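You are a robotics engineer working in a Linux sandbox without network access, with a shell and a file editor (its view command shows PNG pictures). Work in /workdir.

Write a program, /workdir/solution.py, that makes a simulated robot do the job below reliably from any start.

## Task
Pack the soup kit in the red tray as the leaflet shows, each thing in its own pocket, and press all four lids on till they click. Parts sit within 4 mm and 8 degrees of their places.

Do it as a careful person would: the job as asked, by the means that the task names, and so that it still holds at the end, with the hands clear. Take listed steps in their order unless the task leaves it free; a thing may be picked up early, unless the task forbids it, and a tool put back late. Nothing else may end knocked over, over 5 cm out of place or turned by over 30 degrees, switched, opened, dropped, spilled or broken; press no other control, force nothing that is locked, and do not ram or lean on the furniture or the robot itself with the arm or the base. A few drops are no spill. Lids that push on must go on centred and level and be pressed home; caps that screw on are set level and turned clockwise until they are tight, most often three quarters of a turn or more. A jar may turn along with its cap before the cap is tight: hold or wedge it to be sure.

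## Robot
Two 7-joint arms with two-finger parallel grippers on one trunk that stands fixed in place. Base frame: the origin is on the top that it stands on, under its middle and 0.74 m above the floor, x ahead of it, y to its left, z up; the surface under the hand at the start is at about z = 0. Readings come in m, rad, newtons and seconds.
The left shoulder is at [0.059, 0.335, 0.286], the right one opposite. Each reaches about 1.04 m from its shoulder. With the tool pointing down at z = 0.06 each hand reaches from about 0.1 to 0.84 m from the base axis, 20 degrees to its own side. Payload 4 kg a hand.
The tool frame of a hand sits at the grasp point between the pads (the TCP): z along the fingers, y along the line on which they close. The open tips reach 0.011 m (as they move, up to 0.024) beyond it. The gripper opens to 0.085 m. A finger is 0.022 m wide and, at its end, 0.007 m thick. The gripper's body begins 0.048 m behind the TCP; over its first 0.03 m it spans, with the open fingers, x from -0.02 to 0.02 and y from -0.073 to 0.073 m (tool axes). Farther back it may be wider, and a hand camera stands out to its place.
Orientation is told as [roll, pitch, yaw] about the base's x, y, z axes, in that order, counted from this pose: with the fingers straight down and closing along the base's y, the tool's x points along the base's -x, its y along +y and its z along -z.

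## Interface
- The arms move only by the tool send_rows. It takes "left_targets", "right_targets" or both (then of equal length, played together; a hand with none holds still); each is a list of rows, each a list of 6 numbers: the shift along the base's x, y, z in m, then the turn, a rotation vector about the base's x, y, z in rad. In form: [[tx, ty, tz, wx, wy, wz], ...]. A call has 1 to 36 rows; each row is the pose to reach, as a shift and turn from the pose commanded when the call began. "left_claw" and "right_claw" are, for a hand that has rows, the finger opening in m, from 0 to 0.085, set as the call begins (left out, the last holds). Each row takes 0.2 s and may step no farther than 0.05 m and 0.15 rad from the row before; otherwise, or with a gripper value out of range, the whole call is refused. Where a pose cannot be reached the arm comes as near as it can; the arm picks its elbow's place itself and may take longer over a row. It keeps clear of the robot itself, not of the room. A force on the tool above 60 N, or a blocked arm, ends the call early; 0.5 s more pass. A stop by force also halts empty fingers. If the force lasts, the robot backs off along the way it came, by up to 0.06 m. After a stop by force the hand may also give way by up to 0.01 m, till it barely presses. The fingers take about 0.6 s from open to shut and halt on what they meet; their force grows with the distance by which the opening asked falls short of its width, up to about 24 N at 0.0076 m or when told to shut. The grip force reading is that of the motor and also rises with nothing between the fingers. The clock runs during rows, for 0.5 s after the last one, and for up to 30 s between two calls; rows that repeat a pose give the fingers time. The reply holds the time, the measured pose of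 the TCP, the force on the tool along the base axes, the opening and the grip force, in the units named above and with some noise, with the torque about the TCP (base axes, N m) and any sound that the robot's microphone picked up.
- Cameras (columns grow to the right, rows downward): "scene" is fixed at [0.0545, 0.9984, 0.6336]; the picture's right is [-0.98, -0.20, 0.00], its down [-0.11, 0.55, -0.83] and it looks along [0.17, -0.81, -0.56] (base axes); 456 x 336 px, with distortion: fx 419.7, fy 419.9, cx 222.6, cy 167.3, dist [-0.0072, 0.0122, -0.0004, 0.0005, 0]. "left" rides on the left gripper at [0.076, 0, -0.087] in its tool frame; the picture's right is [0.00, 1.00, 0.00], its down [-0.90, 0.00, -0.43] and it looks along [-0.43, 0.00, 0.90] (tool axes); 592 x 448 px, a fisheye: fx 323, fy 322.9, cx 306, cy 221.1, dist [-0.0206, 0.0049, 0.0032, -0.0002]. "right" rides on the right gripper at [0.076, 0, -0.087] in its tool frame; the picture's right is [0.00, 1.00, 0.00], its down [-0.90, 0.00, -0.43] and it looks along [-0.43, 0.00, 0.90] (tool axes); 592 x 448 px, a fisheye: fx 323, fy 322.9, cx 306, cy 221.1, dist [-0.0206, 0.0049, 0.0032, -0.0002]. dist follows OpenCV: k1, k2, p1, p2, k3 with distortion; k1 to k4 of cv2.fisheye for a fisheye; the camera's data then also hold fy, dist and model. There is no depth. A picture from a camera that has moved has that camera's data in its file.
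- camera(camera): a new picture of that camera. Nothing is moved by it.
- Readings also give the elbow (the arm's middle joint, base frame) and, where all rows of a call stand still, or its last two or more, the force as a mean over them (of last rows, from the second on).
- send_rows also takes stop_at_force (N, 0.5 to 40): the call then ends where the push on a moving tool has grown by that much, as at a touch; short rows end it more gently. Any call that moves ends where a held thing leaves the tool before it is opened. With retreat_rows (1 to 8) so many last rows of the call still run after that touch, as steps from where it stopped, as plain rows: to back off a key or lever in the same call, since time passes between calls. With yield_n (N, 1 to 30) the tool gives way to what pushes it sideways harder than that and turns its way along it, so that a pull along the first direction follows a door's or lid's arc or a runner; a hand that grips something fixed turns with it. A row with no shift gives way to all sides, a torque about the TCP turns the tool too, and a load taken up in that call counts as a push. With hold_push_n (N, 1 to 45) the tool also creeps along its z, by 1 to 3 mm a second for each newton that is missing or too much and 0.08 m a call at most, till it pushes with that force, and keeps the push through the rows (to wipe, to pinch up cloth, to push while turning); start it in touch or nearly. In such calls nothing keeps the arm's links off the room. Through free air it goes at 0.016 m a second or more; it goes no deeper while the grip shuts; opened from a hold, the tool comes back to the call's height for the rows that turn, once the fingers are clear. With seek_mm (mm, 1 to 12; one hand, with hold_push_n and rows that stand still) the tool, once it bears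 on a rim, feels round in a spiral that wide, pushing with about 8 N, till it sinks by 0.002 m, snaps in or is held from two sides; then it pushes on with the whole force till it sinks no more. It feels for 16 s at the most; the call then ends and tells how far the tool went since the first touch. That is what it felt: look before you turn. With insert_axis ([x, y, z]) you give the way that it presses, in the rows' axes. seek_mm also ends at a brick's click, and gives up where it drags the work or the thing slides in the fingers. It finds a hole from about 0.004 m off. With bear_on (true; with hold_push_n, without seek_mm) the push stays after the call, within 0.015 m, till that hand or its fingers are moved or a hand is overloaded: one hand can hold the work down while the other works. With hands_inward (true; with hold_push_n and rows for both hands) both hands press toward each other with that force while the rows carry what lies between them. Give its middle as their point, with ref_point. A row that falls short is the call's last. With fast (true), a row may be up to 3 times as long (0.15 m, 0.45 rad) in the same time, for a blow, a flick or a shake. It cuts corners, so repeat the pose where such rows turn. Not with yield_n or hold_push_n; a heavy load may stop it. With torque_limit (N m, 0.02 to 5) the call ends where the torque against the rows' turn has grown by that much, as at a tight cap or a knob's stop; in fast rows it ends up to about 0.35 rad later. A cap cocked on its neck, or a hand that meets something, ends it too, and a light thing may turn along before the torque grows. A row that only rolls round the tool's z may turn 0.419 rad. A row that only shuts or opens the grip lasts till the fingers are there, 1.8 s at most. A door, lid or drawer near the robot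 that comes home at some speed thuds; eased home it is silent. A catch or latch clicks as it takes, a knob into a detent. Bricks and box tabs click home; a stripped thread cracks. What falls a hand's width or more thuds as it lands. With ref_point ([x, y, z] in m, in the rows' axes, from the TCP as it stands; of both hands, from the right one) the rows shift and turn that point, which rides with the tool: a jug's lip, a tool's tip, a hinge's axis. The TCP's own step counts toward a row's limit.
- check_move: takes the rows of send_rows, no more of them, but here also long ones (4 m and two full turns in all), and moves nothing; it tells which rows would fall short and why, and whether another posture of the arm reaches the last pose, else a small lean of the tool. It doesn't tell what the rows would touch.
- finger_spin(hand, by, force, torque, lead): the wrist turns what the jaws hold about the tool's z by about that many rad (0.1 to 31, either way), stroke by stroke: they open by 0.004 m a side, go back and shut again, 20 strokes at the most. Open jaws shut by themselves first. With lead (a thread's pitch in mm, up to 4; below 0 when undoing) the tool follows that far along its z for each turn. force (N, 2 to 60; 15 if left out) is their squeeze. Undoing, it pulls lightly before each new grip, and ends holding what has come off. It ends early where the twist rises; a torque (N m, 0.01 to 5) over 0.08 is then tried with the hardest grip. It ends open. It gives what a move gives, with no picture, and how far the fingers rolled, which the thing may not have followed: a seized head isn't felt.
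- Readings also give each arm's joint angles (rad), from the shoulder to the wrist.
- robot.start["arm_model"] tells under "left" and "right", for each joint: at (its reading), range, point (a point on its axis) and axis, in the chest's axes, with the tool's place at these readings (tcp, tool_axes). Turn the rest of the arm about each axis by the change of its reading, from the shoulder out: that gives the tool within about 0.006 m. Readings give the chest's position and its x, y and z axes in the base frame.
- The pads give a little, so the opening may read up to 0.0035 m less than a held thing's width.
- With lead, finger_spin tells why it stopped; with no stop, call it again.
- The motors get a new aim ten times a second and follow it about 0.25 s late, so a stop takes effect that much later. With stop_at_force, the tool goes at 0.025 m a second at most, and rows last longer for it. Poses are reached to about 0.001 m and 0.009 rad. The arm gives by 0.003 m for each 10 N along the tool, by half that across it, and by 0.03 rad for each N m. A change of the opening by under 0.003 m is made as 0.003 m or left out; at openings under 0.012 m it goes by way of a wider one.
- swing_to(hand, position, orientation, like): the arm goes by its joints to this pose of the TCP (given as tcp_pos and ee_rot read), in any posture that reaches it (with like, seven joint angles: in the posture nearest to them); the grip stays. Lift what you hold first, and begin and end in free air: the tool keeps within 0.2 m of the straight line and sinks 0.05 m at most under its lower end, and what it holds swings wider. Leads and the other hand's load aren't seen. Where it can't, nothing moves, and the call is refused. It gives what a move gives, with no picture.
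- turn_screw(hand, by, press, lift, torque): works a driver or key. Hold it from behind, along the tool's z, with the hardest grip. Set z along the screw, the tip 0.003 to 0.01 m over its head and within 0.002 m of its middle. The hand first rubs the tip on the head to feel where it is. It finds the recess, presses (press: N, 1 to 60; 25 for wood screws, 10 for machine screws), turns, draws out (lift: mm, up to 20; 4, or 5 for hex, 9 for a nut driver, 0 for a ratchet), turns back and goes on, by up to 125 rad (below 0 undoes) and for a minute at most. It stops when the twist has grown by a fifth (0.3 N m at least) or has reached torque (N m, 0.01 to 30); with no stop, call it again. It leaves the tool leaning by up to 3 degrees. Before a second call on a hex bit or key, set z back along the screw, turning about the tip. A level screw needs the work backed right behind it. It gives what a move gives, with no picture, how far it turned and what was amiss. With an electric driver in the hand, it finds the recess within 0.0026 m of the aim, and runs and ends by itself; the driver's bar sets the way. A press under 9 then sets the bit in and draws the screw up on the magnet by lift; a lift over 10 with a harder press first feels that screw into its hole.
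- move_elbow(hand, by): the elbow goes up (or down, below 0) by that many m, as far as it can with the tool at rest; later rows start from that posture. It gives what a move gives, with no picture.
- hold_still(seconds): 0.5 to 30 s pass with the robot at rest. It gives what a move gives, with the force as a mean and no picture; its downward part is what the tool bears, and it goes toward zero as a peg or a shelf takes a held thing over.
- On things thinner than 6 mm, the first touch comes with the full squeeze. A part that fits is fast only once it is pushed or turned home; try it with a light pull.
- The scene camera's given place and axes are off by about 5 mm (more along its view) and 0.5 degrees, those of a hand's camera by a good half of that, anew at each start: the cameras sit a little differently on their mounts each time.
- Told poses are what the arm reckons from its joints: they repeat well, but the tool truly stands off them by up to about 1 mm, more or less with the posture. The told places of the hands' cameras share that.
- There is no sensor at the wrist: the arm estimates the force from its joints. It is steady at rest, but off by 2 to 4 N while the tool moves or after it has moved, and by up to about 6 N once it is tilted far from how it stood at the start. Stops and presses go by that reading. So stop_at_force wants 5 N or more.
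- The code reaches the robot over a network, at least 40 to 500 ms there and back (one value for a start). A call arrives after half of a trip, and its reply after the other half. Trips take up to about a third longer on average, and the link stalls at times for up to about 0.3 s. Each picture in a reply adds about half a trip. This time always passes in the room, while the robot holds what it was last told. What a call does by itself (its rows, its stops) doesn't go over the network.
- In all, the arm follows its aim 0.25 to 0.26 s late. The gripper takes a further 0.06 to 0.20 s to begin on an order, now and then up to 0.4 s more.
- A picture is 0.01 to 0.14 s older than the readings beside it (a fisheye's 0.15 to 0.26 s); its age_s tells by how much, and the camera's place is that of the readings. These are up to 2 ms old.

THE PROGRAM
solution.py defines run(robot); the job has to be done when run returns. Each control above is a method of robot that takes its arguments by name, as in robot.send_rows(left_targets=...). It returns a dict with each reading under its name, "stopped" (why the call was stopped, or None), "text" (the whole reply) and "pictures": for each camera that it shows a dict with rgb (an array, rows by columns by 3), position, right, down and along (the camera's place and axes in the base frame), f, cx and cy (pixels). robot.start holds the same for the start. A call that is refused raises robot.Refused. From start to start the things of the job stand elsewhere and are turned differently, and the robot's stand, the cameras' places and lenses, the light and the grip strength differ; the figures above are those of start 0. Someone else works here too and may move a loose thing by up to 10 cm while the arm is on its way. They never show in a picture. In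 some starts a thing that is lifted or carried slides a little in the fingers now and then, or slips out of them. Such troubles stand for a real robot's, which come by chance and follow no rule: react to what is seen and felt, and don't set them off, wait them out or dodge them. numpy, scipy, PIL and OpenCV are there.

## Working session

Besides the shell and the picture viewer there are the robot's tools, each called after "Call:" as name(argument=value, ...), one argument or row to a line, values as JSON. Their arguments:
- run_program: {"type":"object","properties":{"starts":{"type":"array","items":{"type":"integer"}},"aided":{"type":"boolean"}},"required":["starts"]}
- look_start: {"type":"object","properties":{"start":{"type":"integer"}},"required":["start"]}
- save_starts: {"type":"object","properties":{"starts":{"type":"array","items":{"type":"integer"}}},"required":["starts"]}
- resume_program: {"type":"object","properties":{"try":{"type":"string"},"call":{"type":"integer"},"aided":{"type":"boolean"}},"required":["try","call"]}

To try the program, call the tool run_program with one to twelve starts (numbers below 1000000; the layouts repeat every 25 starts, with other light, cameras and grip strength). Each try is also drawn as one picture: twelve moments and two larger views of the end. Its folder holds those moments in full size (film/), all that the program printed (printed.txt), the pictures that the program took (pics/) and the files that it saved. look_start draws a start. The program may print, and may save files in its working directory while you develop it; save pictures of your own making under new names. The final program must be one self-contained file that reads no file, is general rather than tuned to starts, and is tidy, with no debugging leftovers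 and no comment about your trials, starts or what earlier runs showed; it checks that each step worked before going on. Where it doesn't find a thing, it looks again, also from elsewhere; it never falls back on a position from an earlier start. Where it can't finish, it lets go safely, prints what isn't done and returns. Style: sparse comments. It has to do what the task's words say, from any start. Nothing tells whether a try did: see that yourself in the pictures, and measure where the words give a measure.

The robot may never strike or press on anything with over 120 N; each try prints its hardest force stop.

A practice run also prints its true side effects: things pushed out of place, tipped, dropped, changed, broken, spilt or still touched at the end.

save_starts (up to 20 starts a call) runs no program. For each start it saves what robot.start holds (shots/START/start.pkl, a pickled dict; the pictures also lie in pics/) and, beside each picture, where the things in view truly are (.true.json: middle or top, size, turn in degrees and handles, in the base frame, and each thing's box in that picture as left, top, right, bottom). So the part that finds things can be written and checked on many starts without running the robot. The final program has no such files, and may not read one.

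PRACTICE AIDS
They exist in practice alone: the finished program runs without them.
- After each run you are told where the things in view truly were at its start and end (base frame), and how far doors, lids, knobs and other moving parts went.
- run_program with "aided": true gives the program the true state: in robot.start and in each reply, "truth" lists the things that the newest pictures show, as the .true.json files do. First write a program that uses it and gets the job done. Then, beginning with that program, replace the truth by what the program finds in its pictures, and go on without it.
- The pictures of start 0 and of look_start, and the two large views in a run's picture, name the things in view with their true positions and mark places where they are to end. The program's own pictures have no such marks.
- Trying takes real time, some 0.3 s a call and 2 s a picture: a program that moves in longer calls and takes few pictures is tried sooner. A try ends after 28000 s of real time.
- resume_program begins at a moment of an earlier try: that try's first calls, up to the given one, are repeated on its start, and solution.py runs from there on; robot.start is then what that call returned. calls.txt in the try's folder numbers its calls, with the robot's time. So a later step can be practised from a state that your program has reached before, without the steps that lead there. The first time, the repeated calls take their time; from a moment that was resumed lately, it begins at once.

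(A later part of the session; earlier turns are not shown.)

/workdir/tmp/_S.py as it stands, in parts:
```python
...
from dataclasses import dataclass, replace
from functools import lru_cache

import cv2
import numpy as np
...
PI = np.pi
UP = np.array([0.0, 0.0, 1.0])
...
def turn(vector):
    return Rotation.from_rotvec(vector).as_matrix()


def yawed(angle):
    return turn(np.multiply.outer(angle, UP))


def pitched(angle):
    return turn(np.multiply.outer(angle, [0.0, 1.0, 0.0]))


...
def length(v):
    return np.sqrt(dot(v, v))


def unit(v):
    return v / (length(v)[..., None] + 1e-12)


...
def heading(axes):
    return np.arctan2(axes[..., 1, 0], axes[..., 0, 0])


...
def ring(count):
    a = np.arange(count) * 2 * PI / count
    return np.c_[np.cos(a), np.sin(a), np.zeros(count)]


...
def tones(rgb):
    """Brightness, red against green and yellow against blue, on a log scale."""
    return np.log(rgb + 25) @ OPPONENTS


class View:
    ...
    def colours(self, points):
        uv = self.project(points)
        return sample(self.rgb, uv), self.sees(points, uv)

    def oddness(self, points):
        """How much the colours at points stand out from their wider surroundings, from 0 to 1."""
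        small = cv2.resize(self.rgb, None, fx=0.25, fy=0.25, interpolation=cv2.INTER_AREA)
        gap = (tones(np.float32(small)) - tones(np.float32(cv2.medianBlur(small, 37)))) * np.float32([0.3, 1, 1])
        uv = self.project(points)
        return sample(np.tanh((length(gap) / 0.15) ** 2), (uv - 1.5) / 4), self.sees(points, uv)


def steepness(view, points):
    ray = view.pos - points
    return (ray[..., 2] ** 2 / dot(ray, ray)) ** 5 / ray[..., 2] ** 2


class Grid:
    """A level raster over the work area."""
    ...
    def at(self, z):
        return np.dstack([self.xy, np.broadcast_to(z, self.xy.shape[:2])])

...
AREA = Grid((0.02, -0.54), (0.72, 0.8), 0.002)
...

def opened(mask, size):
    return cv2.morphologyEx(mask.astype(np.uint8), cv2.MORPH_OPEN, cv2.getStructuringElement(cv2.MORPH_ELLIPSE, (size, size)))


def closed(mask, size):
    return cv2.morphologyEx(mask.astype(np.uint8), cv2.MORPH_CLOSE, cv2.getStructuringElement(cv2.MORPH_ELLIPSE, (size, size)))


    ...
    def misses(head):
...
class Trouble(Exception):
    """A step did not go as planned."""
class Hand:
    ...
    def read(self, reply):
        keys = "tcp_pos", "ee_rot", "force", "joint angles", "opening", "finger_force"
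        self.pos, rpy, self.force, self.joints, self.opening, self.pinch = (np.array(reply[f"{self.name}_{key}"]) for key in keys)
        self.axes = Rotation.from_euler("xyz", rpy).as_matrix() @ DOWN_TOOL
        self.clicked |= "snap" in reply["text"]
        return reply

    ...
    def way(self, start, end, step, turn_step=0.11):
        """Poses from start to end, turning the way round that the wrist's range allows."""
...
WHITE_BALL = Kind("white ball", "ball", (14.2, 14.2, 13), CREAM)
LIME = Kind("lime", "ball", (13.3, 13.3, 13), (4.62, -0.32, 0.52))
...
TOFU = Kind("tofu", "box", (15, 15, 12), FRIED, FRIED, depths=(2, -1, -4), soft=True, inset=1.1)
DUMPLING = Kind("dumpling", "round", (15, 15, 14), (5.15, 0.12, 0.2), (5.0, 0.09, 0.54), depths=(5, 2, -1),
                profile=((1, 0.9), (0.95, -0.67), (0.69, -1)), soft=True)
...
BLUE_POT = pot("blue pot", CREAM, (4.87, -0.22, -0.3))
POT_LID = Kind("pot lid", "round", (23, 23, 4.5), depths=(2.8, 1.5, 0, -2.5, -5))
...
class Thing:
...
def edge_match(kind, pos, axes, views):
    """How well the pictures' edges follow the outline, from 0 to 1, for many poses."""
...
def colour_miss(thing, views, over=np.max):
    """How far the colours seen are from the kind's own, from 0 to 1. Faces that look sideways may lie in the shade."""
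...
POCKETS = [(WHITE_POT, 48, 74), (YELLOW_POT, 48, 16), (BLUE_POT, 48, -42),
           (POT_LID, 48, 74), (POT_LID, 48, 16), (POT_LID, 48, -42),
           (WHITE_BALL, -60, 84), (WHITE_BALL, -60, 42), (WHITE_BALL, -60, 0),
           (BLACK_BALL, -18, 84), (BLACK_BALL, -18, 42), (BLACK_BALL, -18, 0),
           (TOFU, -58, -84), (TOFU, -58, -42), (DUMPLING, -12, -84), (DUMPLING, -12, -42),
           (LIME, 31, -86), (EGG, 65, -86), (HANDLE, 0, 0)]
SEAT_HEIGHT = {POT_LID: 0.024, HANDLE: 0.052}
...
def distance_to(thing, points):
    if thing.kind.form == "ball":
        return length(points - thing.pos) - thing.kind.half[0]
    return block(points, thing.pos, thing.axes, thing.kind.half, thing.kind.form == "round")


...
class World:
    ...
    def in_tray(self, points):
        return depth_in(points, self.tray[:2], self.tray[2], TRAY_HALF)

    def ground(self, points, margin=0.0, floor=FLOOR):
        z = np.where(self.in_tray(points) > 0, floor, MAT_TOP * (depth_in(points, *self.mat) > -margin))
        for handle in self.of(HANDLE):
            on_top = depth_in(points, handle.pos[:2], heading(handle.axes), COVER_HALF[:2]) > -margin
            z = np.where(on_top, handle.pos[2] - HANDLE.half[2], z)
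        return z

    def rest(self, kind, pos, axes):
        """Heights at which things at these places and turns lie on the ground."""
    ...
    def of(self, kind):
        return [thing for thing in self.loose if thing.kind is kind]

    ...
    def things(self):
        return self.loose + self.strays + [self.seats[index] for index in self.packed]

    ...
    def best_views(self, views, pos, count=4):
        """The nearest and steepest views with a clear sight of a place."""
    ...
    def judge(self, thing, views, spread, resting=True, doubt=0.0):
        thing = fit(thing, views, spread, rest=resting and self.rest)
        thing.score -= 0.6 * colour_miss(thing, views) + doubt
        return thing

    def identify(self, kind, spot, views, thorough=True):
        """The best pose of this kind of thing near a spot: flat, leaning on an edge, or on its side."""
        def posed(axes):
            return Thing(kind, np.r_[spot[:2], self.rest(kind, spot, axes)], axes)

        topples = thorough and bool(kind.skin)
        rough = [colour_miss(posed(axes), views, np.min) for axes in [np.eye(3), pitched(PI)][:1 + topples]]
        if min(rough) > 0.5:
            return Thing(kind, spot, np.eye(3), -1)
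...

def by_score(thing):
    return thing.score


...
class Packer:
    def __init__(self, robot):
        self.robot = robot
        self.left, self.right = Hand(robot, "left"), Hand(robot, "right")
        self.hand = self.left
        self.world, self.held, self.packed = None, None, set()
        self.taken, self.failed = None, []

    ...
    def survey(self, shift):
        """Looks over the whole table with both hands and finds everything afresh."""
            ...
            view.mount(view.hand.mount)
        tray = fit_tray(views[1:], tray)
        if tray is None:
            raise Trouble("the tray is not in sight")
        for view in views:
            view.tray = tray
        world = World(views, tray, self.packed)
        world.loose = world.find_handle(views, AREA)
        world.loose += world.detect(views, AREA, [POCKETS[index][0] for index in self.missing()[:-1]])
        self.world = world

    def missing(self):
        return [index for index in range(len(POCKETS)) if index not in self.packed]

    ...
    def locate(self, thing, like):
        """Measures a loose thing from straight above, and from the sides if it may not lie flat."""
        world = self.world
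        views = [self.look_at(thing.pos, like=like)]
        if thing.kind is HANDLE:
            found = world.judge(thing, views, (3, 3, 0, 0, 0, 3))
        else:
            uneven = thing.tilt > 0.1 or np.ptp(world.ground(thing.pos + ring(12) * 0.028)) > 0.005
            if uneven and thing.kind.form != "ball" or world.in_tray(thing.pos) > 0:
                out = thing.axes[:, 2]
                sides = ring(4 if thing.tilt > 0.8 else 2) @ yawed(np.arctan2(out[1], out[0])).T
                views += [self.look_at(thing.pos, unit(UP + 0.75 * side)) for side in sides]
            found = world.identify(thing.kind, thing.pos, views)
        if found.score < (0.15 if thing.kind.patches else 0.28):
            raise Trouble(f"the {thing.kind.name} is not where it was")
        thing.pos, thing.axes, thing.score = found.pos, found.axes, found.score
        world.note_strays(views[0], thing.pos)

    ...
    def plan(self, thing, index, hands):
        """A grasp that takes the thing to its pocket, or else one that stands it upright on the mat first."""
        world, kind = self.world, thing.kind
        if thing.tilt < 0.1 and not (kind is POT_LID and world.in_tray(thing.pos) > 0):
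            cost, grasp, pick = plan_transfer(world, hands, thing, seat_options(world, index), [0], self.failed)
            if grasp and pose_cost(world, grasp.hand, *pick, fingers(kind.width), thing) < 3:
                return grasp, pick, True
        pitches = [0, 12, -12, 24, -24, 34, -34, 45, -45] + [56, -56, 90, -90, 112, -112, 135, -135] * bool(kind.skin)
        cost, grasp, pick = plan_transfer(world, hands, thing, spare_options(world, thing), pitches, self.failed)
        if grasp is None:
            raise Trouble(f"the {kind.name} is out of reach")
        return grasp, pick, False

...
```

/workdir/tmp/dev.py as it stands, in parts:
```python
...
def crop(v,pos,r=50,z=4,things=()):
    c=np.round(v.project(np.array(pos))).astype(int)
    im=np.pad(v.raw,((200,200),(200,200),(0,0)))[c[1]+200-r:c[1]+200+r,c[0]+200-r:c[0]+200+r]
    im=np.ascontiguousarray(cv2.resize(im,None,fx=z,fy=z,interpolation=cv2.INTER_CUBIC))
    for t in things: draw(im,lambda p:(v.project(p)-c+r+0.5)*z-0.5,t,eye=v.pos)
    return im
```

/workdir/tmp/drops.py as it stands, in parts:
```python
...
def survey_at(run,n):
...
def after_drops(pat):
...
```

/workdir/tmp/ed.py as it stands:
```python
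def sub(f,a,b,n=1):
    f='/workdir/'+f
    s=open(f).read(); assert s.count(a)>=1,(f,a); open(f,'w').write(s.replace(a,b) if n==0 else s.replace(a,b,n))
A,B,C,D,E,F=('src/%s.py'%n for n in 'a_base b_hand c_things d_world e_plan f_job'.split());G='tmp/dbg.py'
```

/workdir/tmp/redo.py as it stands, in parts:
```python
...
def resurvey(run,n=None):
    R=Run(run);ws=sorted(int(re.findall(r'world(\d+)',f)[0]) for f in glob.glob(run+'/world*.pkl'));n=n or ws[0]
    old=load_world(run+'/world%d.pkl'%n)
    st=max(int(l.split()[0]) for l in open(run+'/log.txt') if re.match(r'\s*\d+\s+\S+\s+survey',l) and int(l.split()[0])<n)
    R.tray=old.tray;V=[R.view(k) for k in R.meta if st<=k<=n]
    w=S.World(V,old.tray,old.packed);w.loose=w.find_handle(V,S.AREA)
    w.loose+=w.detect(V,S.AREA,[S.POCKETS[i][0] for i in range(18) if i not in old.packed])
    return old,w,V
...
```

View /workdir/tmp/o.png

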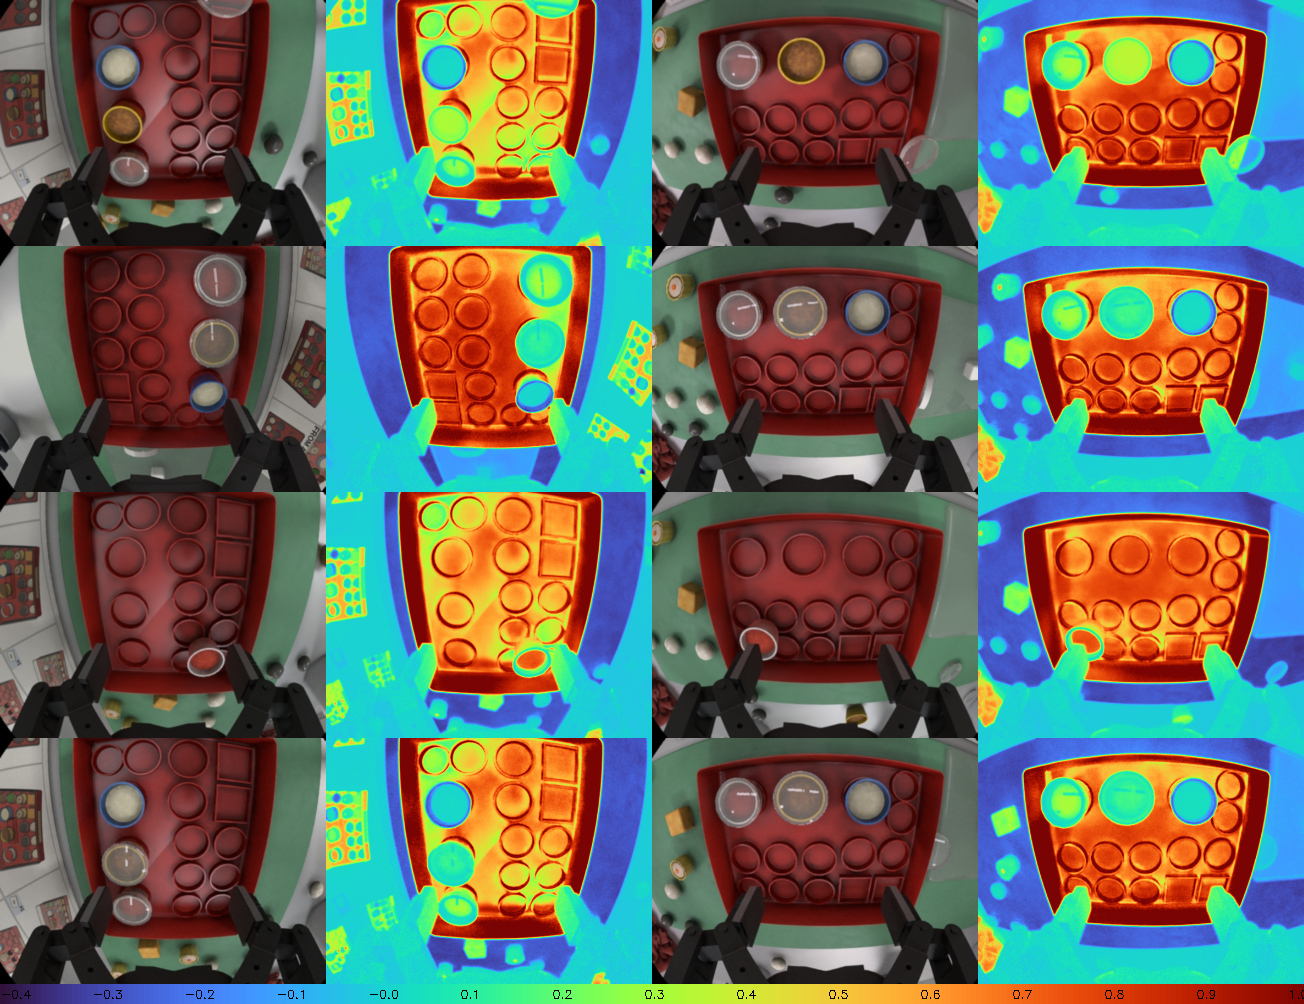

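```bash
cd /workdir/tmp; cat > b.py <<'E'
from drops import *
from scipy.ndimage import label,gaussian_filter,maximum_filter
ims=[]
C=after_drops('052_*')+after_drops('053_*')+[('/workdir/runs/049_start114',266)]
for run,n in C:
    w,V,T=survey_at(run,n)
    w.loose=[t for t in w.loose if w.in_tray(t.pos)<-0.02 and t.kind is not S.POT_LID or t.kind is S.HANDLE]
    G=S.Grid(w.tray[:2]-[0.125,0.15],w.tray[:2]+[0.125,0.15],0.003)
    P=np.stack([G.at(z) for z in np.arange(0.018,0.085,0.003)],2)
    tot,wt=0,1e-3
    for v in V:
        rgb,f=v.colours(P);k=f*S.steepness(v,P)**0.3;tot=tot+k*(abs(S.tones(rgb)[...,1]-0.09)<0.3);wt=wt+k
    sc=tot/wt
    m=(sc>0.8)&(w.in_tray(P)>-0.025)&(P[...,2]>w.ground(P)+0.004)
    for t in w.things(): m&=S.distance_to(t,P)>0.005
    L,c=label(m,np.ones((3,3,3)));parts=sorted((P[L==k] for k in range(1,c+1)),key=len,reverse=True)
    print(run[-12:],n,' '.join('(%d,%d,%d)%d'%(*p.mean(0)*1000,len(p)) for p in parts[:5] if len(p)>10),'| true',[(o['name'][:7],(np.array(o['centre'])*1000).round().astype(int).tolist(),o['tilt']) for o in T if w.in_tray(np.array(o['centre']))>-0.05 and all(S.length(t.pos-o['centre'])>0.008 for t in w.things())],flush=True)
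    ims.append(cv2.resize(top(np.dstack([u8(sc.max(2)*200),u8(m.sum(2)*30+m.any(2)*80),u8(sc.max(2)*200)])),(200,168)))
while len(ims)%6: ims.append(ims[0]*0)
cv2.imwrite('o.png',np.vstack([np.hstack(ims[i:i+6]) for i in range(0,len(ims),6)]))
E
time python3 b.py
```

```text
052_start126 171 (442,222,30)1982 (394,58,41)1224 (295,176,28)695 (482,168,73)399 (483,297,76)292 | true [('white s', [346, 235, 34], 0)]
052_start126 298 (295,142,51)2957 (471,179,30)1213 (424,64,40)678 (378,293,26)376 (482,161,75)348 | true [('yellow ', [298, 134, 65], 0)]
052_start127 251 (393,139,45)2696 (471,171,30)1447 (361,171,37)340 (396,55,69)278 (487,267,73)15 | true [('white s', [362, 171, 32], 27)]
052_start127 414 (337,195,45)1941 (389,55,45)1667 (465,186,30)1610 (482,171,70)732 (294,181,29)671 | true [('yellow ', [339, 195, 34], 0)]
052_start127 566 (331,178,42)1700 (471,174,29)1569 (481,164,71)1118 (393,58,33)1085 (294,180,29)683 | true [('blue se', [332, 178, 34], 0)]
052_start127 700 (400,117,37)4416 (426,185,53)608 (424,132,52)492 (483,173,74)303 (476,102,66)216 | true [('pot lid', [290, 18, 15], 180)]
052_start127 1117 (432,142,41)4715 (363,106,32)1892 (429,238,57)907 (428,184,53)631 (427,132,51)466 | true []
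052_start127 1275 (413,80,44)6023 (483,171,68)1025 (429,237,57)894 (428,185,56)756 (296,169,29)715 | true []
052_start129 182 (425,141,40)6391 (482,187,68)1820 (294,182,29)758 (482,296,76)319 (398,259,42)261 | true [('white s', [396, 255, 34], 0)]
052_start129 273 (427,155,43)7788 (393,231,35)418 (482,296,77)193 (488,266,71)50 (368,279,78)32 | true [('white s', [390, 228, 31], 20)]
052_start129 409 (426,131,40)5616 (372,131,39)1687 (481,179,69)1483 (293,185,30)817 (483,295,77)242 | true [('yellow ', [371, 130, 30], 17)]
052_start129 586 (463,197,44)4717 (373,90,43)3258 (393,112,39)1666 (424,184,52)580 (480,295,77)266 | true [('blue se', [397, 110, 31], 24)]
052_start129 812 (458,203,45)4776 (395,54,47)3030 (284,226,37)2330 (424,184,52)550 (424,131,52)449 | true [('pot lid', [271, 251, 15], 0)]
052_start129 937 (382,99,42)8914 (480,167,70)1603 (424,238,57)947 (424,184,52)627 (382,293,30)577 | true []
052_start131 209 (387,55,47)2192 (467,188,31)1376 (363,260,38)1202 (295,178,29)677 (483,287,75)593 | true [('white s', [364, 258, 34], 80)]
052_start131 367 (353,108,38)1862 (355,188,45)1788 (470,182,30)1214 (484,171,73)432 (484,278,78)257 | true [('yellow ', [356, 188, 34], 0)]
052_start131 496 (391,55,48)1670 (470,184,30)1549 (373,185,41)1521 (294,180,29)776 (484,176,70)582 | true [('blue se', [374, 184, 34], 0)]
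052_start131 624 (361,99,38)2122 (331,166,32)1866 (470,180,30)1388 (483,173,70)744 (425,186,52)565 | true []
052_start131 894 (364,60,48)7393 (401,133,42)2438 (469,188,31)1685 (484,184,69)961 (427,240,57)811 | true [('pot lid', [395, 132, 34], 32)]
052_start131 1044 (363,63,48)7815 (471,186,31)1439 (427,240,57)920 (485,170,72)884 (424,188,56)794 | true []
052_start134 196 (402,190,32)2049 (396,59,44)877 (485,283,70)812 (482,179,71)598 (350,255,43)232 | true [('white s', [350, 253, 34], 0)]
052_start134 325 (332,151,41)1416 (471,176,30)1391 (295,180,31)821 (403,59,34)698 (486,279,72)518 | true [('yellow ', [332, 153, 39], 87)]
052_start141 177 (472,178,30)1614 (394,58,46)1277 (484,175,70)787 (484,286,74)696 (295,183,28)651 | true [('white s', [407, 219, 30], 18)]
052_start141 319 (354,115,32)1500 (472,177,30)1452 (485,163,72)561 (485,281,77)379 (403,56,68)291 | true []
052_start141 460 (472,178,31)1646 (343,184,42)1645 (396,58,48)858 (295,181,29)750 (486,179,69)653 | true [('blue se', [343, 183, 34], 0)]
052_start141 589 (361,102,37)1907 (472,175,30)1589 (484,173,69)853 (428,186,52)559 (483,281,76)546 | true [('pot lid', [259, 26, 15], 180)]
052_start141 980 (412,125,36)4193 (356,186,33)1918 (485,178,67)1296 (431,236,57)810 (485,280,75)714 | true [('pot lid', [356, 185, 26], 0)]
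052_start141 1181 (414,139,33)3725 (371,84,36)1939 (487,175,67)1252 (432,236,58)931 (428,184,56)761 | true []
053_start146 316 (446,214,30)2052 (403,60,45)1791 (286,190,33)1788 (484,284,72)736 (425,185,52)557 | true []
049_start114 266 (429,104,55)4385 (454,203,31)2947 (365,171,30)1448 (294,172,29)787 (483,285,75)567 | true []
real	0m41.715s
user	0m42.011s
sys	0m0.766s
```

View /workdir/tmp/o.png

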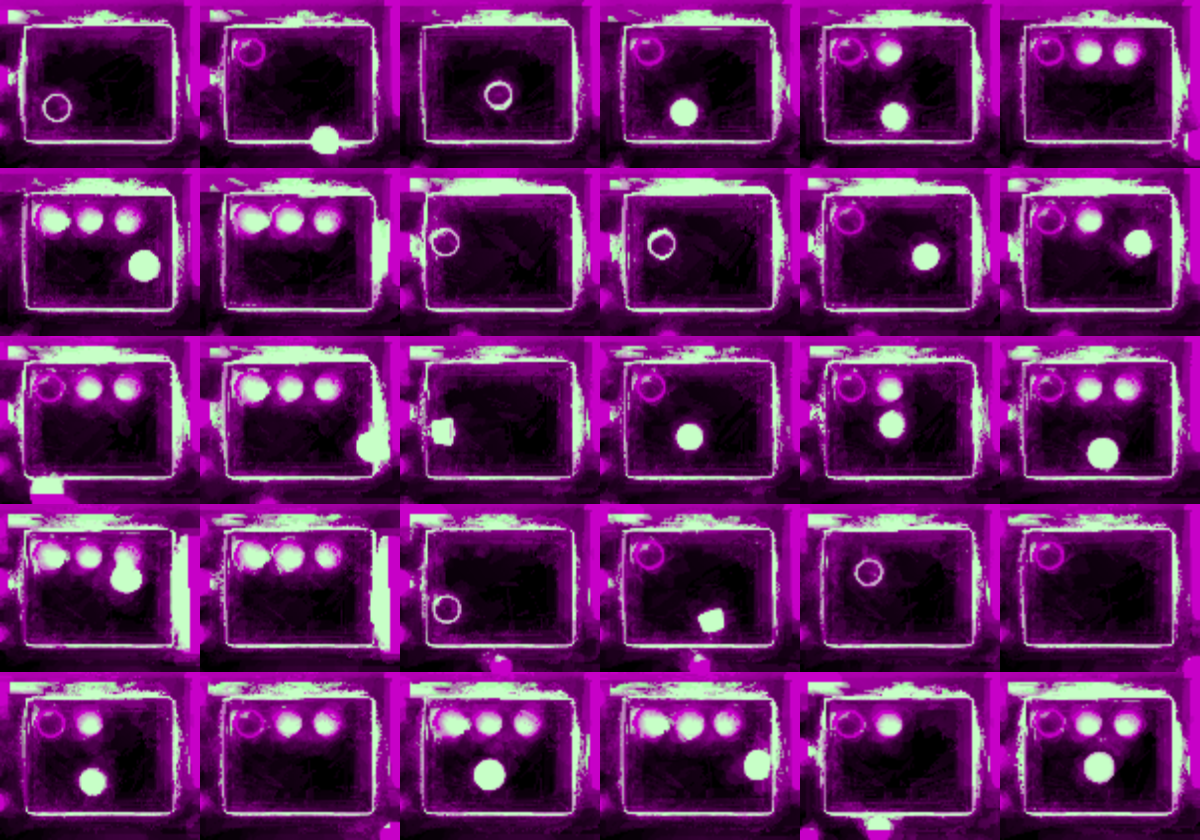

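```bash
cd /workdir/tmp; cat > a.py <<'E'
from ed import *
s=open('/workdir/'+A).read()
i=s.index('\n    def oddness');j=s.index('\n\ndef steepness')
open('/workdir/'+A,'w').write(s[:i]+s[j:])
sub(D,'''    def identify(self, kind''','''    def lumps(self, views):
        """Places in and at the tray that look neither red nor green from all sides."""
        grid = Grid(self.tray[:2] - 0.16, self.tray[:2] + 0.16, 0.004)
        points = np.stack([grid.at(z) for z in np.arange(0.018, 0.08, 0.004)], 2)
        votes = 0
        for view in views:
            rgb, free = view.colours(points)
            votes = votes + free * steepness(view, points) ** 0.3 * ((abs(tones(rgb)[..., 1] - 0.09) < 0.3) - 0.8)
        depth = self.in_tray(points)
        odd = (votes > 0) & (depth > -0.025) & (abs(depth + 0.003) > 0.005) & (points[..., 2] > self.ground(points) + 0.004)
        for thing in self.things():
            odd[odd] = distance_to(thing, points[odd]) > 0.005
        cover = cv2.filter2D(np.float32(np.minimum(odd.sum(2), 3)), -1, disc(13) / 400)
        cover, points = cv2.GaussianBlur(cover, (0, 0), 1), points[odd]
        peaks = grid.xy[(cover == maximum_filter(cover, 9)) & (cover > 0.1)]
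        return [near.mean(0) - 0.005 * UP for near in (points[length(points[:, :2] - xy) < 0.028] for xy in peaks)]

    def rummage(self, kind, spot, views):
        """The best pose near a spot for a thing that may be perched or lean in any way."""
        random = np.random.default_rng(0)
        pos = spot + random.normal(0, [0.004, 0.004, 0.007], (8000, 3))
        axes = turn(random.normal(0, 1, (len(pos), 3)) * random.choice([0.05, 0.3, 1.5], (len(pos), 1))) @ yawed(random.uniform(0, PI, len(pos)))
        score = np.concatenate([edge_match(kind, p, a, views) for p, a in zip(np.split(pos, 8), np.split(axes, 8))])
        lean = 6 * (kind.form != "ball")
        return max((self.judge(Thing(kind, pos[k], axes[k]), views, (2, 2, 3, lean, lean, 6 * (kind is TOFU)), False, 0.03)
                    for k in np.argsort(-score)[:6]), key=by_score)

    def identify(self, kind''')
sub(A,'''def opened(mask, size):
    return cv2.morphologyEx(mask.astype(np.uint8), cv2.MORPH_OPEN, cv2.getStructuringElement(cv2.MORPH_ELLIPSE, (size, size)))
''','''def disc(size):
    return cv2.getStructuringElement(cv2.MORPH_ELLIPSE, (size, size))


def opened(mask, size):
    return cv2.morphologyEx(mask.astype(np.uint8), cv2.MORPH_OPEN, disc(size))
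''')
sub(A,'cv2.MORPH_CLOSE, cv2.getStructuringElement(cv2.MORPH_ELLIPSE, (size, size)))','cv2.MORPH_CLOSE, disc(size))')
E
python3 a.py; cat > b.py <<'E'
from drops import *
import time
ims=[]
C=after_drops('052_*')+after_drops('053_*')+[('/workdir/runs/049_start114',266)]
for run,n in C:
    w,V,T=survey_at(run,n)
    w.loose=[t for t in w.loose if w.in_tray(t.pos)<-0.02 and t.kind is not S.POT_LID or t.kind is S.HANDLE]
    kind=S.POCKETS[min(set(range(19))-w.packed)][0];t0=time.time()
    L=w.lumps(V);t1=time.time()
    F=sorted([w.rummage(kind,p,w.best_views(V,p)) for p in L],key=lambda t:-t.score)
    print(run[-12:],n,len(L),'%.0f %.0fs'%(t1-t0,time.time()-t1),kind.name,' '.join('(%d,%d,%d)t%d %.2f'%(*t.pos*1000,np.degrees(t.tilt),t.score) for t in F[:4]),'| true',[((np.array(o['centre'])*1000).round().astype(int).tolist(),o['tilt']) for o in T if w.in_tray(np.array(o['centre']))>-0.05 and all(S.length(t.pos-o['centre'])>0.008 for t in w.things())],flush=True)
E
time python3 b.py
```

```text
052_start126 171 4 0 6s white pot (346,234,33)t1 0.74 (387,299,25)t98 0.04 (480,307,74)t123 -0.15 (488,168,52)t72 -0.15 | true [([346, 235, 34], 0)]
052_start126 298 4 0 5s yellow pot (298,133,64)t0 0.76 (391,300,21)t96 -0.16 (494,291,88)t33 -0.27 (489,171,50)t106 -0.33 | true [([298, 134, 65], 0)]
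052_start127 251 2 0 3s white pot (361,171,31)t23 0.75 (488,179,49)t109 -0.07 | true [([362, 171, 32], 27)]
052_start127 414 3 0 4s yellow pot (338,194,33)t2 0.75 (380,44,32)t97 -0.15 (489,172,48)t110 -0.27 | true [([339, 195, 34], 0)]
052_start127 566 4 0 6s blue pot (331,178,33)t2 0.74 (429,187,26)t2 0.28 (485,174,45)t59 -0.03 (394,45,39)t81 -0.05 | true [([332, 178, 34], 0)]
052_start127 700 4 0 5s pot lid (427,130,31)t19 0.73 (428,188,29)t28 0.67 (482,178,55)t125 0.38 (376,55,34)t90 0.35 | true [([290, 18, 15], 180)]
052_start127 1117 5 0 6s pot lid (431,246,37)t9 0.80 (429,130,31)t18 0.73 (363,104,25)t11 0.73 (431,188,28)t30 0.67 | true []
052_start127 1275 5 0 6s pot lid (432,246,36)t5 0.78 (432,187,37)t3 0.78 (429,130,30)t20 0.72 (379,36,23)t12 0.53 | true []
052_start129 182 7 0 9s white pot (384,44,34)t85 0.15 (485,195,45)t60 0.11 (486,189,43)t119 0.09 (485,191,44)t118 0.09 | true [([396, 255, 34], 0)]
052_start129 273 4 0 5s white pot (389,228,29)t16 0.69 (401,46,64)t83 0.07 (387,299,25)t96 0.05 (484,181,28)t126 -0.08 | true [([390, 228, 31], 20)]
052_start129 409 5 0 6s yellow pot (370,129,30)t17 0.61 (394,297,35)t83 -0.11 (488,178,40)t119 -0.12 (390,43,33)t84 -0.14 | true [([371, 130, 30], 17)]
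052_start129 586 7 0 9s blue pot (395,109,31)t22 0.71 (428,186,26)t3 0.27 (430,245,26)t17 0.21 (380,298,23)t94 0.04 | true [([397, 110, 31], 24)]
052_start129 812 7 0 8s pot lid (426,129,31)t18 0.71 (426,185,27)t155 0.66 (269,250,18)t9 0.66 (376,43,22)t52 0.40 | true [([271, 251, 15], 0)]
052_start129 937 6 0 7s pot lid (427,245,36)t7 0.79 (426,129,31)t15 0.70 (427,185,29)t157 0.68 (340,61,55)t2 0.66 | true []
052_start131 209 4 0 5s white pot (363,259,32)t80 0.61 (376,46,46)t85 0.02 (479,289,66)t129 -0.12 (488,177,41)t60 -0.23 | true [([364, 258, 34], 80)]
052_start131 367 3 0 4s yellow pot (355,188,33)t1 0.71 (489,274,86)t65 -0.22 (485,175,52)t49 -0.28 | true [([356, 188, 34], 0)]
052_start131 496 6 0 8s blue pot (374,184,34)t1 0.70 (429,188,26)t3 0.27 (387,299,30)t96 0.04 (488,177,40)t60 0.02 | true [([374, 184, 34], 0)]
052_start131 624 6 0 7s pot lid (331,167,25)t1 0.74 (428,130,31)t18 0.72 (427,189,28)t21 0.65 (383,288,43)t85 0.40 | true []
052_start131 894 6 0 7s pot lid (430,248,37)t4 0.78 (394,132,32)t32 0.65 (427,189,28)t23 0.64 (483,282,72)t119 0.42 | true [([395, 132, 34], 32)]
052_start131 1044 5 0 6s pot lid (430,248,37)t8 0.79 (429,189,36)t3 0.77 (428,131,31)t20 0.71 (352,53,41)t63 0.51 | true []
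052_start134 196 3 0 4s white pot (350,252,34)t2 0.76 (489,173,44)t120 -0.06 (484,284,64)t120 -0.19 | true [([350, 253, 34], 0)]
052_start134 325 3 0 4s yellow pot (332,151,37)t87 0.36 (487,175,43)t60 -0.18 (489,277,67)t61 -0.24 | true [([332, 153, 39], 87)]
052_start141 177 4 0 5s white pot (407,219,30)t17 0.76 (393,45,36)t84 0.11 (483,295,65)t57 0.03 (489,184,41)t120 0.01 | true [([407, 219, 30], 18)]
052_start141 319 2 0 3s yellow pot (487,173,44)t119 -0.16 (486,291,75)t61 -0.23 | true []
052_start141 460 4 0 5s blue pot (343,183,33)t2 0.71 (432,188,26)t3 0.28 (488,187,42)t60 -0.03 (478,293,55)t94 -0.14 | true [([343, 183, 34], 0)]
052_start141 589 4 0 5s pot lid (431,131,31)t19 0.71 (431,187,30)t22 0.65 (485,282,69)t119 0.48 (483,181,40)t125 0.30 | true [([259, 26, 15], 180)]
052_start141 980 7 0 8s pot lid (434,244,37)t10 0.78 (356,185,23)t0 0.71 (434,129,31)t19 0.67 (433,187,30)t21 0.65 | true [([356, 185, 26], 0)]
052_start141 1181 5 0 6s pot lid (434,244,37)t11 0.79 (433,186,37)t2 0.78 (372,84,32)t39 0.68 (485,277,74)t63 0.45 | true []
053_start146 316 5 0 7s blue pot (268,201,23)t7 0.70 (428,187,26)t2 0.26 (486,170,42)t60 0.05 (385,299,29)t98 0.02 | true []
049_start114 266 6 0 7s pot lid (364,171,17)t0 0.77 (429,129,31)t11 0.71 (431,186,27)t155 0.70 (483,282,72)t119 0.41 | true []
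real	3m23.078s
user	3m22.949s
sys	0m0.957s
```

```bash
cd /workdir; for s in 127 141; do echo == $s; awk '$1>=589' runs/052_start$s/log.txt | grep -E "found|locate|PRINT|DROP|turn_over" | sed -E 's/trli.*whba\([^)]*\)[0-9.]+//' | cut -c1-200 | head -50; done
```

```text
== 127
 616 1332.9   locate <pot lid [277.7 -56.5  14.5] tilt 0 yaw 0 s0.66> | true pot lid [0.3 0.5 0.5] 
 632 1359.3    DROP pot lid at [318.3  92.2  86.3] tray [-63.1 -79.2  86.3]
 632 1359.3  PRINT Trouble: dropped on purpose
 700 1494.3     found 16 of 16  poli(104,-227,4)0.69 poli(289,16,14)0.67 poli(188,-102,12)t24 0.57
 705 1516.0   locate <pot lid [289.5  16.8  14.5] tilt 0 yaw 0 s0.66> | true pot lid [0.5 1.2 0.5] 
 868 1750.3    turn_over
 883 1808.8  PRINT Trouble: the pot lid does not go on
 954 1952.7     found 16 of 16  poli(289,9,14)0.69 poli(104,-227,4)0.65 poli(188,-102,12)t25 0.58
 959 1974.1   locate <pot lid [289.3   9.7  14.5] tilt 0 yaw 0 s0.65> | true pot lid [0.7 0.3 0.5] 
1023 2072.5   locate <pot lid [ 188.8 -102.    12.7] tilt 23 yaw -0 s0.62> 
1041 2110.3   locate <pot lid [289.4   8.4  14.5] tilt 0 yaw 0 s0.66> 
1051 2129.6    DROP pot lid at [375.9 123.4  86.6] tray [ -8.1 -48.2  86.6]
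1051 2129.6  PRINT Trouble: dropped on purpose
1117 2256.7     found 15 of 15  poli(104,-227,4)0.67 poli(362,104,25)t15 0.44
1128 2283.4   locate <pot lid [362.5 105.2  24.6] tilt 3 yaw 0 s0.37> 
1145 2320.2   locate <pot lid [289.9   8.1  14.5] tilt 0 yaw 0 s0.68> 
1176 2374.7   locate <pot lid [ 103.6 -226.6    4.5] tilt 0 yaw 0 s0.38> 
1197 2420.9   locate <pot lid [289.3   8.3  14.5] tilt 0 yaw 0 s0.68> 
1209 2443.3    DROP pot lid at [404.3  35.5  86. ] tray [  20.5 -136.2   86. ]
1209 2443.3  PRINT Trouble: dropped on purpose
1275 2571.4     found 14 of 14  poli(497,45,33)t45 0.36
1294 2623.4  PRINT Trouble: the pot lid is not where it was
1361 2756.3     found 14 of 14  poli(379,36,23)t31 0.36
1373 2788.9   locate <pot lid [379.6  37.1  21.9] tilt 24 yaw 0 s0.46> 
1398 2834.7   locate <pot lid [288.4   8.8  14.5] tilt 0 yaw 0 s0.64> 
1423 2878.7  PRINT all placed
1423 2878.7  PRINT all placed
== 141
 589 1239.3     found 16 of 16  poli(259,27,14)0.68 poli(98,147,4)0.59 poli(184,-149,10)t19 0.54
 593 1263.7   locate <pot lid [259.8  26.   14.5] tilt 0 yaw 0 s0.68> | true pot lid [-0.8 -0.   0.5] 
 783 1524.4    turn_over
 798 1582.7  PRINT Trouble: the pot lid does not go on
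 869 1725.2     found 16 of 16  poli(291,11,14)0.68 poli(98,147,4)0.65 poli(184,-149,10)t20 0.54
 874 1747.6   locate <pot lid [291.   11.1  14.5] tilt 0 yaw 0 s0.70> | true pot lid [ 0.  -1.1  0.5] 
 904 1801.4   locate <pot lid [ 97.7 147.5   4.5] tilt 0 yaw 0 s0.41> | true pot lid [-1.7 -0.5  0.5] 
 915 1824.3    DROP pot lid at [378.5 187.9  85.9] tray [-7.1 17.  85.9]
 915 1824.3  PRINT Trouble: dropped on purpose
 980 1948.6     found 15 of 15  poli(185,-149,11)t18 0.56 poli(356,185,24)0.40
 993 1978.9   locate <pot lid [356.6 185.7  24.8] tilt 3 yaw -0 s0.37> | true pot lid [-0.6 -0.7  1.2] 
1017 2023.2   locate <pot lid [250.7 179.1  14.5] tilt 0 yaw 0 s0.69> | true pot lid [-0.7 -0.1  0.5] 
1082 2128.1   locate <pot lid [ 185.1 -149.    12. ] tilt 19 yaw -0 s0.59> 
1106 2171.1   locate <pot lid [289.1   9.8  14.5] tilt 0 yaw 0 s0.71> 
1115 2190.8    DROP pot lid at [380.  100.9  86.4] tray [ -5.7 -69.8  86.4]
1115 2190.8  PRINT Trouble: dropped on purpose
1181 2316.1     found 14 of 14  poli(371,83,31)t26 0.39
1192 2340.8  PRINT Trouble: the pot lid is not where it was
1259 2469.9     found 14 of 14  poli(372,83,31)t29 0.35
1270 2495.4  PRINT Trouble: the pot lid is not where it was
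1336 2623.5     found 14 of 14  poli(372,84,32)t27 0.37
1347 2649.4  PRINT Trouble: the pot lid is not where it was
1414 2777.6     found 14 of 14  poli(372,83,31)t35 0.37
1426 2806.8  PRINT Trouble: the pot lid is not where it was
1492 2935.7     found 14 of 14  poli(372,84,31)t30 0.35
1503 2964.8  PRINT Trouble: the pot lid is not where it was
1570 3093.9     found 14 of 14  poli(371,83,31)t27 0.37
1581 3119.7   locate <pot lid [372.   84.5  32.8] tilt 39 yaw -5 s0.29> 
1604 3159.9   locate <pot lid [291.1   8.9  14.5] tilt 0 yaw 0 s0.70> 
1629 3201.1  PRINT all placed
1629 3201.1  PRINT all placed
```

```bash
cd /workdir/tmp; cat > a.py <<'E'
from ed import *
s=open('/workdir/'+D).read()
i=s.index('    def lumps(');j=s.index('def by_score')
new='''    def lumps(self, views):
        """Places in and at the tray that look unlike tray and mat from all sides."""
        grid = Grid(self.tray[:2] - 0.16, self.tray[:2] + 0.16, 0.004)
        points = np.stack([grid.at(z) for z in np.arange(0.018, 0.08, 0.004)], 2)
        depth, votes = self.in_tray(points), 0
        for view in views:
            rgb, free = view.colours(points)
            red = tones(rgb)[..., 1]
            votes = votes + free * steepness(view, points) ** 0.3 * (((red < 0.42) & ((red > -0.21) | (depth > 0.01))) - 0.8)
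        odd = (votes > 0) & (abs(depth + 0.003) > 0.005) & (points[..., 2] > self.ground(points) + 0.004)
        for thing in self.things():
            odd[odd] = distance_to(thing, points[odd]) > 0.005
        places = []
        for zone in (odd & (depth > 0), odd & (abs(depth) < 0.025)):
            cover = cv2.GaussianBlur(cv2.filter2D(np.float32(np.minimum(zone.sum(2), 3)), -1, disc(13) / 400), (0, 0), 1)
            for xy in grid.xy[(cover == maximum_filter(cover, 9)) & (cover > 0.08)]:
                places.append(points[zone & (length(points[..., :2] - xy) < 0.028)].mean(0) - 0.005 * UP)
        return places

    def rummage(self, kind, spot, views):
        """The best pose near a spot for a thing that may be perched or lean in any way."""
        random, count = np.random.default_rng(0), 8000
        lean, spin = 6 * (kind.form != "ball"), 6 * (kind is TOFU)
        pos = spot + random.normal(0, [0.004, 0.004, 0.007], (count, 3))
        axes = turn(random.normal(0, lean, (count, 3)) * random.choice([0.01, 0.05, 0.25], (count, 1)))
        axes = axes @ yawed(random.uniform(0, PI, count))
        if kind in (POT_LID, TOFU):
            axes[axes[:, 2, 2] < 0] @= pitched(PI)
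        score = np.concatenate([edge_match(kind, *batch, views) for batch in zip(np.split(pos, 8), np.split(axes, 8))])
        guesses = [self.judge(Thing(kind, pos[k], axes[k]), views, (2, 2, 3, lean, lean, spin), False, 0.04)
                   for k in np.argsort(-score)[:6]]
        best = max(guesses, key=by_score)
        guesses += [self.judge(best, views, (1, 1, 2, lean, lean, spin), False, 0.04),
                    self.judge(replace(best, axes=yawed(heading(best.axes))), views, (2, 2, 3, 0, 0, spin), False, 0.02)]
        best = max(guesses, key=by_score)
        best.score -= 0.3 * (kind is POT_LID and best.score < 0.56)  # with any pose allowed, much looks a little like a lid
        return best

    def identify(self, kind, spot, views, thorough=True):
        """The best pose of this kind of thing on the ground near a spot: flat, leaning on an edge, or on its side."""
        def posed(axes):
            return Thing(kind, np.r_[spot[:2], self.rest(kind, spot, axes)], axes)

        topples = thorough and bool(kind.skin)
        rough = [colour_miss(posed(axes), views, np.min) for axes in [np.eye(3), pitched(PI)][:1 + topples]]
        if min(rough) > 0.5 or self.in_tray(spot) > 0:
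            return Thing(kind, spot, np.eye(3), -1)
        spin = 12 * (kind.form == "box")
        starts = yawed(np.arange(4) * PI / 8) if spin else [np.eye(3)]
        best = max((self.judge(posed(axes), views, (3, 3, 0, 0, 0, spin)) for axes in starts), key=by_score)
        if kind.form == "ball":
            return best
        rim = ring(24) * (length(kind.corners[0, :2]) + 0.004)
        heights = self.ground(best.pos + rim)
        others = []
        if np.ptp(heights) > 0.005:
            lean = turn(0.4 * unit(np.cross((heights - heights.mean()) @ rim, UP)))
            others += [self.judge(posed(lean @ axes), views, (3, 3, 2.5, 7, 7, spin)) for axes in starts]
            others.append(self.judge(best, views, (2, 2, 6, 0, 0, 0)))
        if topples and best.score < 0.5:
            others += [self.judge(posed(yawed(a) @ pitched(kind.lying)), views, (3, 3, 0, 0, 0, 15)) for a in np.arange(8) * PI / 4]
            others.append(self.judge(posed(pitched(PI) @ best.axes), views, (3, 3, 0, 0, 0, spin)))
        return max([best] + [replace(thing, score=thing.score - 0.02 - 0.08 * (thing.tilt > 3)) for thing in others], key=by_score)

    def detect(self, views, grid, kinds, lumps=(), misses=()):
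        """The things that the views show in the grid, at most as many as are listed in kinds."""
        spots = []
        for spot in np.vstack([self.spots(views, grid, height, [(kind, 0) for kind in pair])[0]
                               for height, pair in ((0.024, (DUMPLING, BLUE_POT)), (0.011, (LIME, POT_LID)))]):
            if all(length(spot[:2] - other[:2]) > 0.006 for other, _ in spots):
                spots.append((spot, self.best_views(views, spot)))
        lumps = [(spot, self.best_views(views, spot)) for spot in lumps]
        found, kinds = [], list(kinds)

        def free(pos, gap=0.007):
            return all(distance_to(thing, pos) > gap for thing in found + self.things())

        # A filling can pass for a white ball and any round thing for a lid, so these come last.
        first = [kind for kind in dict.fromkeys(kinds) if kind not in (WHITE_BALL, POT_LID)]
        for group, thorough in product((first, [WHITE_BALL], [POT_LID]), (False, True)):
            group = [kind for kind in group if kind in kinds]
            guesses = [self.identify(kind, spot, near, thorough) for spot, near in spots if near and free(spot) for kind in group]
            guesses += [self.rummage(kind, spot, near) for spot, near in lumps if near and thorough for kind in group]
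            for thing in guesses:
                thing.score -= 0.1 * sum(miss.kind is thing.kind and length(miss.pos - thing.pos) < 0.02 for miss in misses)
            for thing in sorted(guesses, key=by_score, reverse=True):
                if thing.kind in kinds and thing.score > (0.25 if thorough else 0.5) and free(thing.pos, min(thing.kind.half) / 2):
                    kinds.remove(thing.kind)
                    found.append(thing)
        return found

    def note_strays(self, view, pos):
        """Looks round a place for things that someone has put there since the survey."""
        self.strays = []
        kinds = [thing.kind for thing in self.loose if thing.kind not in SEAT_HEIGHT]
        found = self.detect([view], Grid(pos[:2] - 0.08, pos[:2] + 0.08, 0.002), kinds)
        self.strays = [thing for thing in found if thing.score > 0.4]


'''
open('/workdir/'+D,'w').write(s[:i]+new+s[j:])
sub(A,'from functools import lru_cache\n','from functools import lru_cache\nfrom itertools import product\n')
sub(F,'''        world.loose += world.detect(views, AREA, [POCKETS[index][0] for index in self.missing()[:-1]])''','''        kinds = [POCKETS[index][0] for index in self.missing()[:-1]]
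        world.loose += world.detect(views, AREA, kinds, world.lumps(views), self.misses)''')
sub(F,'self.taken, self.failed = None, []','self.taken, self.failed, self.misses = None, [], []')
sub(F,'''            if uneven and thing.kind.form != "ball" or world.in_tray(thing.pos) > 0:''','''            at_tray = world.in_tray(thing.pos) > -0.03
            if uneven and thing.kind.form != "ball" or at_tray:''')
sub(F,'''            found = world.identify(thing.kind, thing.pos, views)
''','''            found = world.identify(thing.kind, thing.pos, views)
            if at_tray:
                found = max(found, world.rummage(thing.kind, thing.pos, views), key=by_score)
''')
sub(F,'''            raise Trouble(f"the {thing.kind.name} is not where it was")''','''            self.misses.append(thing)
            raise Trouble(f"the {thing.kind.name} is not where it was")''')
sub(F,'not (kind is POT_LID and world.in_tray(thing.pos) > 0)','not (kind is POT_LID and world.in_tray(thing.pos) > -0.02)')
sub('tmp/redo.py','if i not in old.packed])','if i not in old.packed],w.lumps(V))')
E
python3 a.py; cat > b.py <<'E'
from drops import *
from redo import resurvey
import time
C=after_drops('052_*')+after_drops('053_*')+[('/workdir/runs/049_start114',266)]
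for run,n in C[int(sys.argv[1])::2]:
    t0=time.time();old,w,V=resurvey(run,n);_,_,T=survey_at(run,n)
    ch=[t for t in w.loose if w.in_tray(t.pos)>-0.04 or all(S.length(o.pos-t.pos)>0.004 for o in old.of(t.kind))]
    print(run[-12:],n,'%.0fs'%(time.time()-t0),len(w.loose),'of',19-len(w.packed),' '.join('%s(%d,%d,%d)t%d %.2f'%(t.kind.name,*t.pos*1000,np.degrees(t.tilt),t.score) for t in ch),'| true',[((np.array(o['centre'])*1000).round().astype(int).tolist(),o['tilt']) for o in T if w.in_tray(np.array(o['centre']))>-0.05 and all(S.length(w.seats[i].pos-o['centre'])>0.008 for i in w.packed)],flush=True)
E
export OMP_NUM_THREADS=1; (python3 b.py 0 > w1.log 2>&1 &) ; sleep 3; timeout 560 python3 b.py 1 > w2.log 2>&1; cat w1.log w2.log
```

```text
052_start126 171 39s 19 of 19 white pot(346,234,33)t0 0.74 | true [([391, 331, 22], 0), ([346, 235, 34], 0)]
052_start127 251 34s 19 of 19 white pot(361,171,31)t23 0.74 | true [([362, 171, 32], 27)]
052_start127 566 42s 17 of 17 blue pot(331,178,33)t2 0.73 | true [([332, 178, 34], 0)]
052_start127 1117 26s 15 of 15 pot lid(363,105,24)t0 0.72 | true []
052_start129 182 33s 19 of 19 white pot(396,254,34)t10 0.71 | true [([391, 331, 22], 0), ([396, 255, 34], 0)]
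052_start129 409 26s 18 of 18 yellow pot(370,129,30)t16 0.60 | true [([391, 331, 22], 0), ([371, 130, 30], 17)]
052_start129 812 14s 16 of 16 pot lid(268,249,14)t0 0.69 | true [([271, 251, 15], 0)]
052_start131 209 30s 19 of 19 white pot(363,259,32)t80 0.61 | true [([391, 331, 22], 0), ([473, 330, 24], 0), ([364, 258, 34], 80)]
052_start131 496 33s 17 of 17 blue pot(374,184,34)t0 0.70 | true [([391, 331, 22], 0), ([473, 330, 24], 0), ([374, 184, 34], 0)]
052_start131 894 24s 15 of 15 pot lid(394,132,32)t32 0.65 | true [([391, 331, 22], 0), ([473, 330, 24], 0), ([395, 132, 34], 32)]
052_start134 196 32s 19 of 19 black ball(262,170,23)t0 0.73 white pot(349,252,34)t0 0.76 | true [([262, 171, 23], 0), ([391, 331, 22], 0), ([490, 323, 24], 0), ([350, 253, 34], 0)]
052_start141 177 31s 19 of 19 white pot(407,219,30)t17 0.75 | true [([472, 330, 24], 0), ([407, 219, 30], 18)]
052_start141 460 28s 17 of 17 blue pot(343,183,33)t0 0.70 | true [([472, 330, 24], 0), ([343, 183, 34], 0)]
052_start126 298 47s 18 of 18 yellow pot(298,133,64)t0 0.77 | true [([391, 331, 22], 0), ([298, 134, 65], 0)]
052_start127 414 30s 18 of 18 yellow pot(338,194,33)t0 0.75 | true [([339, 195, 34], 0)]
052_start127 700 18s 16 of 16  | true [([290, 18, 15], 180)]
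052_start127 1275 16s 14 of 14 pot lid(379,35,21)t22 0.54 | true []
052_start129 273 39s 19 of 19 white pot(389,227,29)t15 0.68 | true [([391, 331, 22], 0), ([390, 228, 31], 20)]
052_start129 586 45s 17 of 17 blue pot(395,109,31)t22 0.70 | true [([397, 110, 31], 24)]
052_start129 937 25s 15 of 15 pot lid(339,61,54)t0 0.68 | true []
052_start131 367 23s 18 of 18 yellow pot(355,188,33)t0 0.72 | true [([391, 331, 22], 0), ([473, 330, 24], 0), ([356, 188, 34], 0)]
052_start131 624 24s 16 of 16 pot lid(331,166,25)t0 0.74 | true [([391, 331, 22], 0), ([473, 330, 24], 0)]
052_start131 1044 23s 13 of 14  | true [([391, 331, 22], 0), ([473, 330, 24], 0)]
052_start134 325 25s 18 of 18 black ball(262,170,23)t0 0.72 yellow pot(332,151,38)t87 0.37 | true [([262, 171, 23], 0), ([391, 331, 22], 0), ([490, 323, 24], 0), ([332, 153, 39], 87)]
052_start141 319 19s 18 of 18  | true [([472, 330, 24], 0), ([257, 24, 23], 0)]
052_start141 589 15s 16 of 16 pot lid(259,27,14)t0 0.68 | true [([472, 330, 24], 0), ([259, 26, 15], 180)]
052_start141 1181 23s 14 of 14 pot lid(372,84,32)t39 0.67 | true [([472, 330, 24], 0)]
049_start114 266 25s 16 of 16 pot lid(364,171,17)t0 0.78 | true []
```

```bash
cd /workdir/tmp; tail -2 w1.log; cat > b.py <<'E'
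from drops import *
run='/workdir/runs/052_start131'
w,V,T=survey_at(run,1044)
print(w.tray,w.of(S.HANDLE)[0].pos,np.array(w.lumps(V))*1000)
p=np.array([.345,.055,.035]);B=w.best_views(V,p,4)
ims=[]
for q in ([.345,.055,.035],[.355,.055,.035],[.36,.053,.045]):
    t=w.rummage(S.POT_LID,np.array(q),B);print(t.pos*1000,np.degrees(t.tilt),t.axes[:,2],t.score)
    ims.append(np.hstack([crop(v,p,r=60,z=2,things=[t]) for v in B]))
t=w.judge(S.Thing(S.POT_LID,np.array([.35,.056,.035]),S.turn([1.5,0,0])),B,(4,2,4,5,5,5),False);print(t.pos*1000,np.degrees(t.tilt),t.axes[:,2],t.score)
ims.append(np.hstack([crop(v,p,r=60,z=2,things=[t]) for v in B]))
cv2.imwrite('o.png',np.vstack(ims)[:,:,::-1])
E
python3 b.py
```

```text
052_start141 177 31s 19 of 19 white pot(407,219,30)t17 0.75 | true [([472, 330, 24], 0), ([407, 219, 30], 18)]
052_start141 460 28s 17 of 17 blue pot(343,183,33)t0 0.70 | true [([472, 330, 24], 0), ([343, 183, 34], 0)]
[0.38 0.17 0.  ] [ 0.37 -0.06  0.03] [[352.98  64.98  62.71]
 [425.65 193.5   52.31]
 [427.64 132.77  48.38]
 [427.9  238.04  53.74]
 [353.9   48.68  47.24]
 [439.88 264.32  32.92]
 [476.79 274.82  56.32]
 [483.89 180.07  54.52]]
[352.47  53.12  42.73] 63.46825486831261 [ 0.01 -0.89  0.45] 0.20337270474639818
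[352.45  53.1   42.63] 63.32552501979917 [ 0.01 -0.89  0.45] 0.19930122002579143
[352.12  53.28  43.34] 63.12441866088164 [ 0.01 -0.89  0.45] 0.18549850609772922
[352.33  56.73  41.42] 76.6675135908259 [ 0.07 -0.97  0.23] 0.36303649811286215
```

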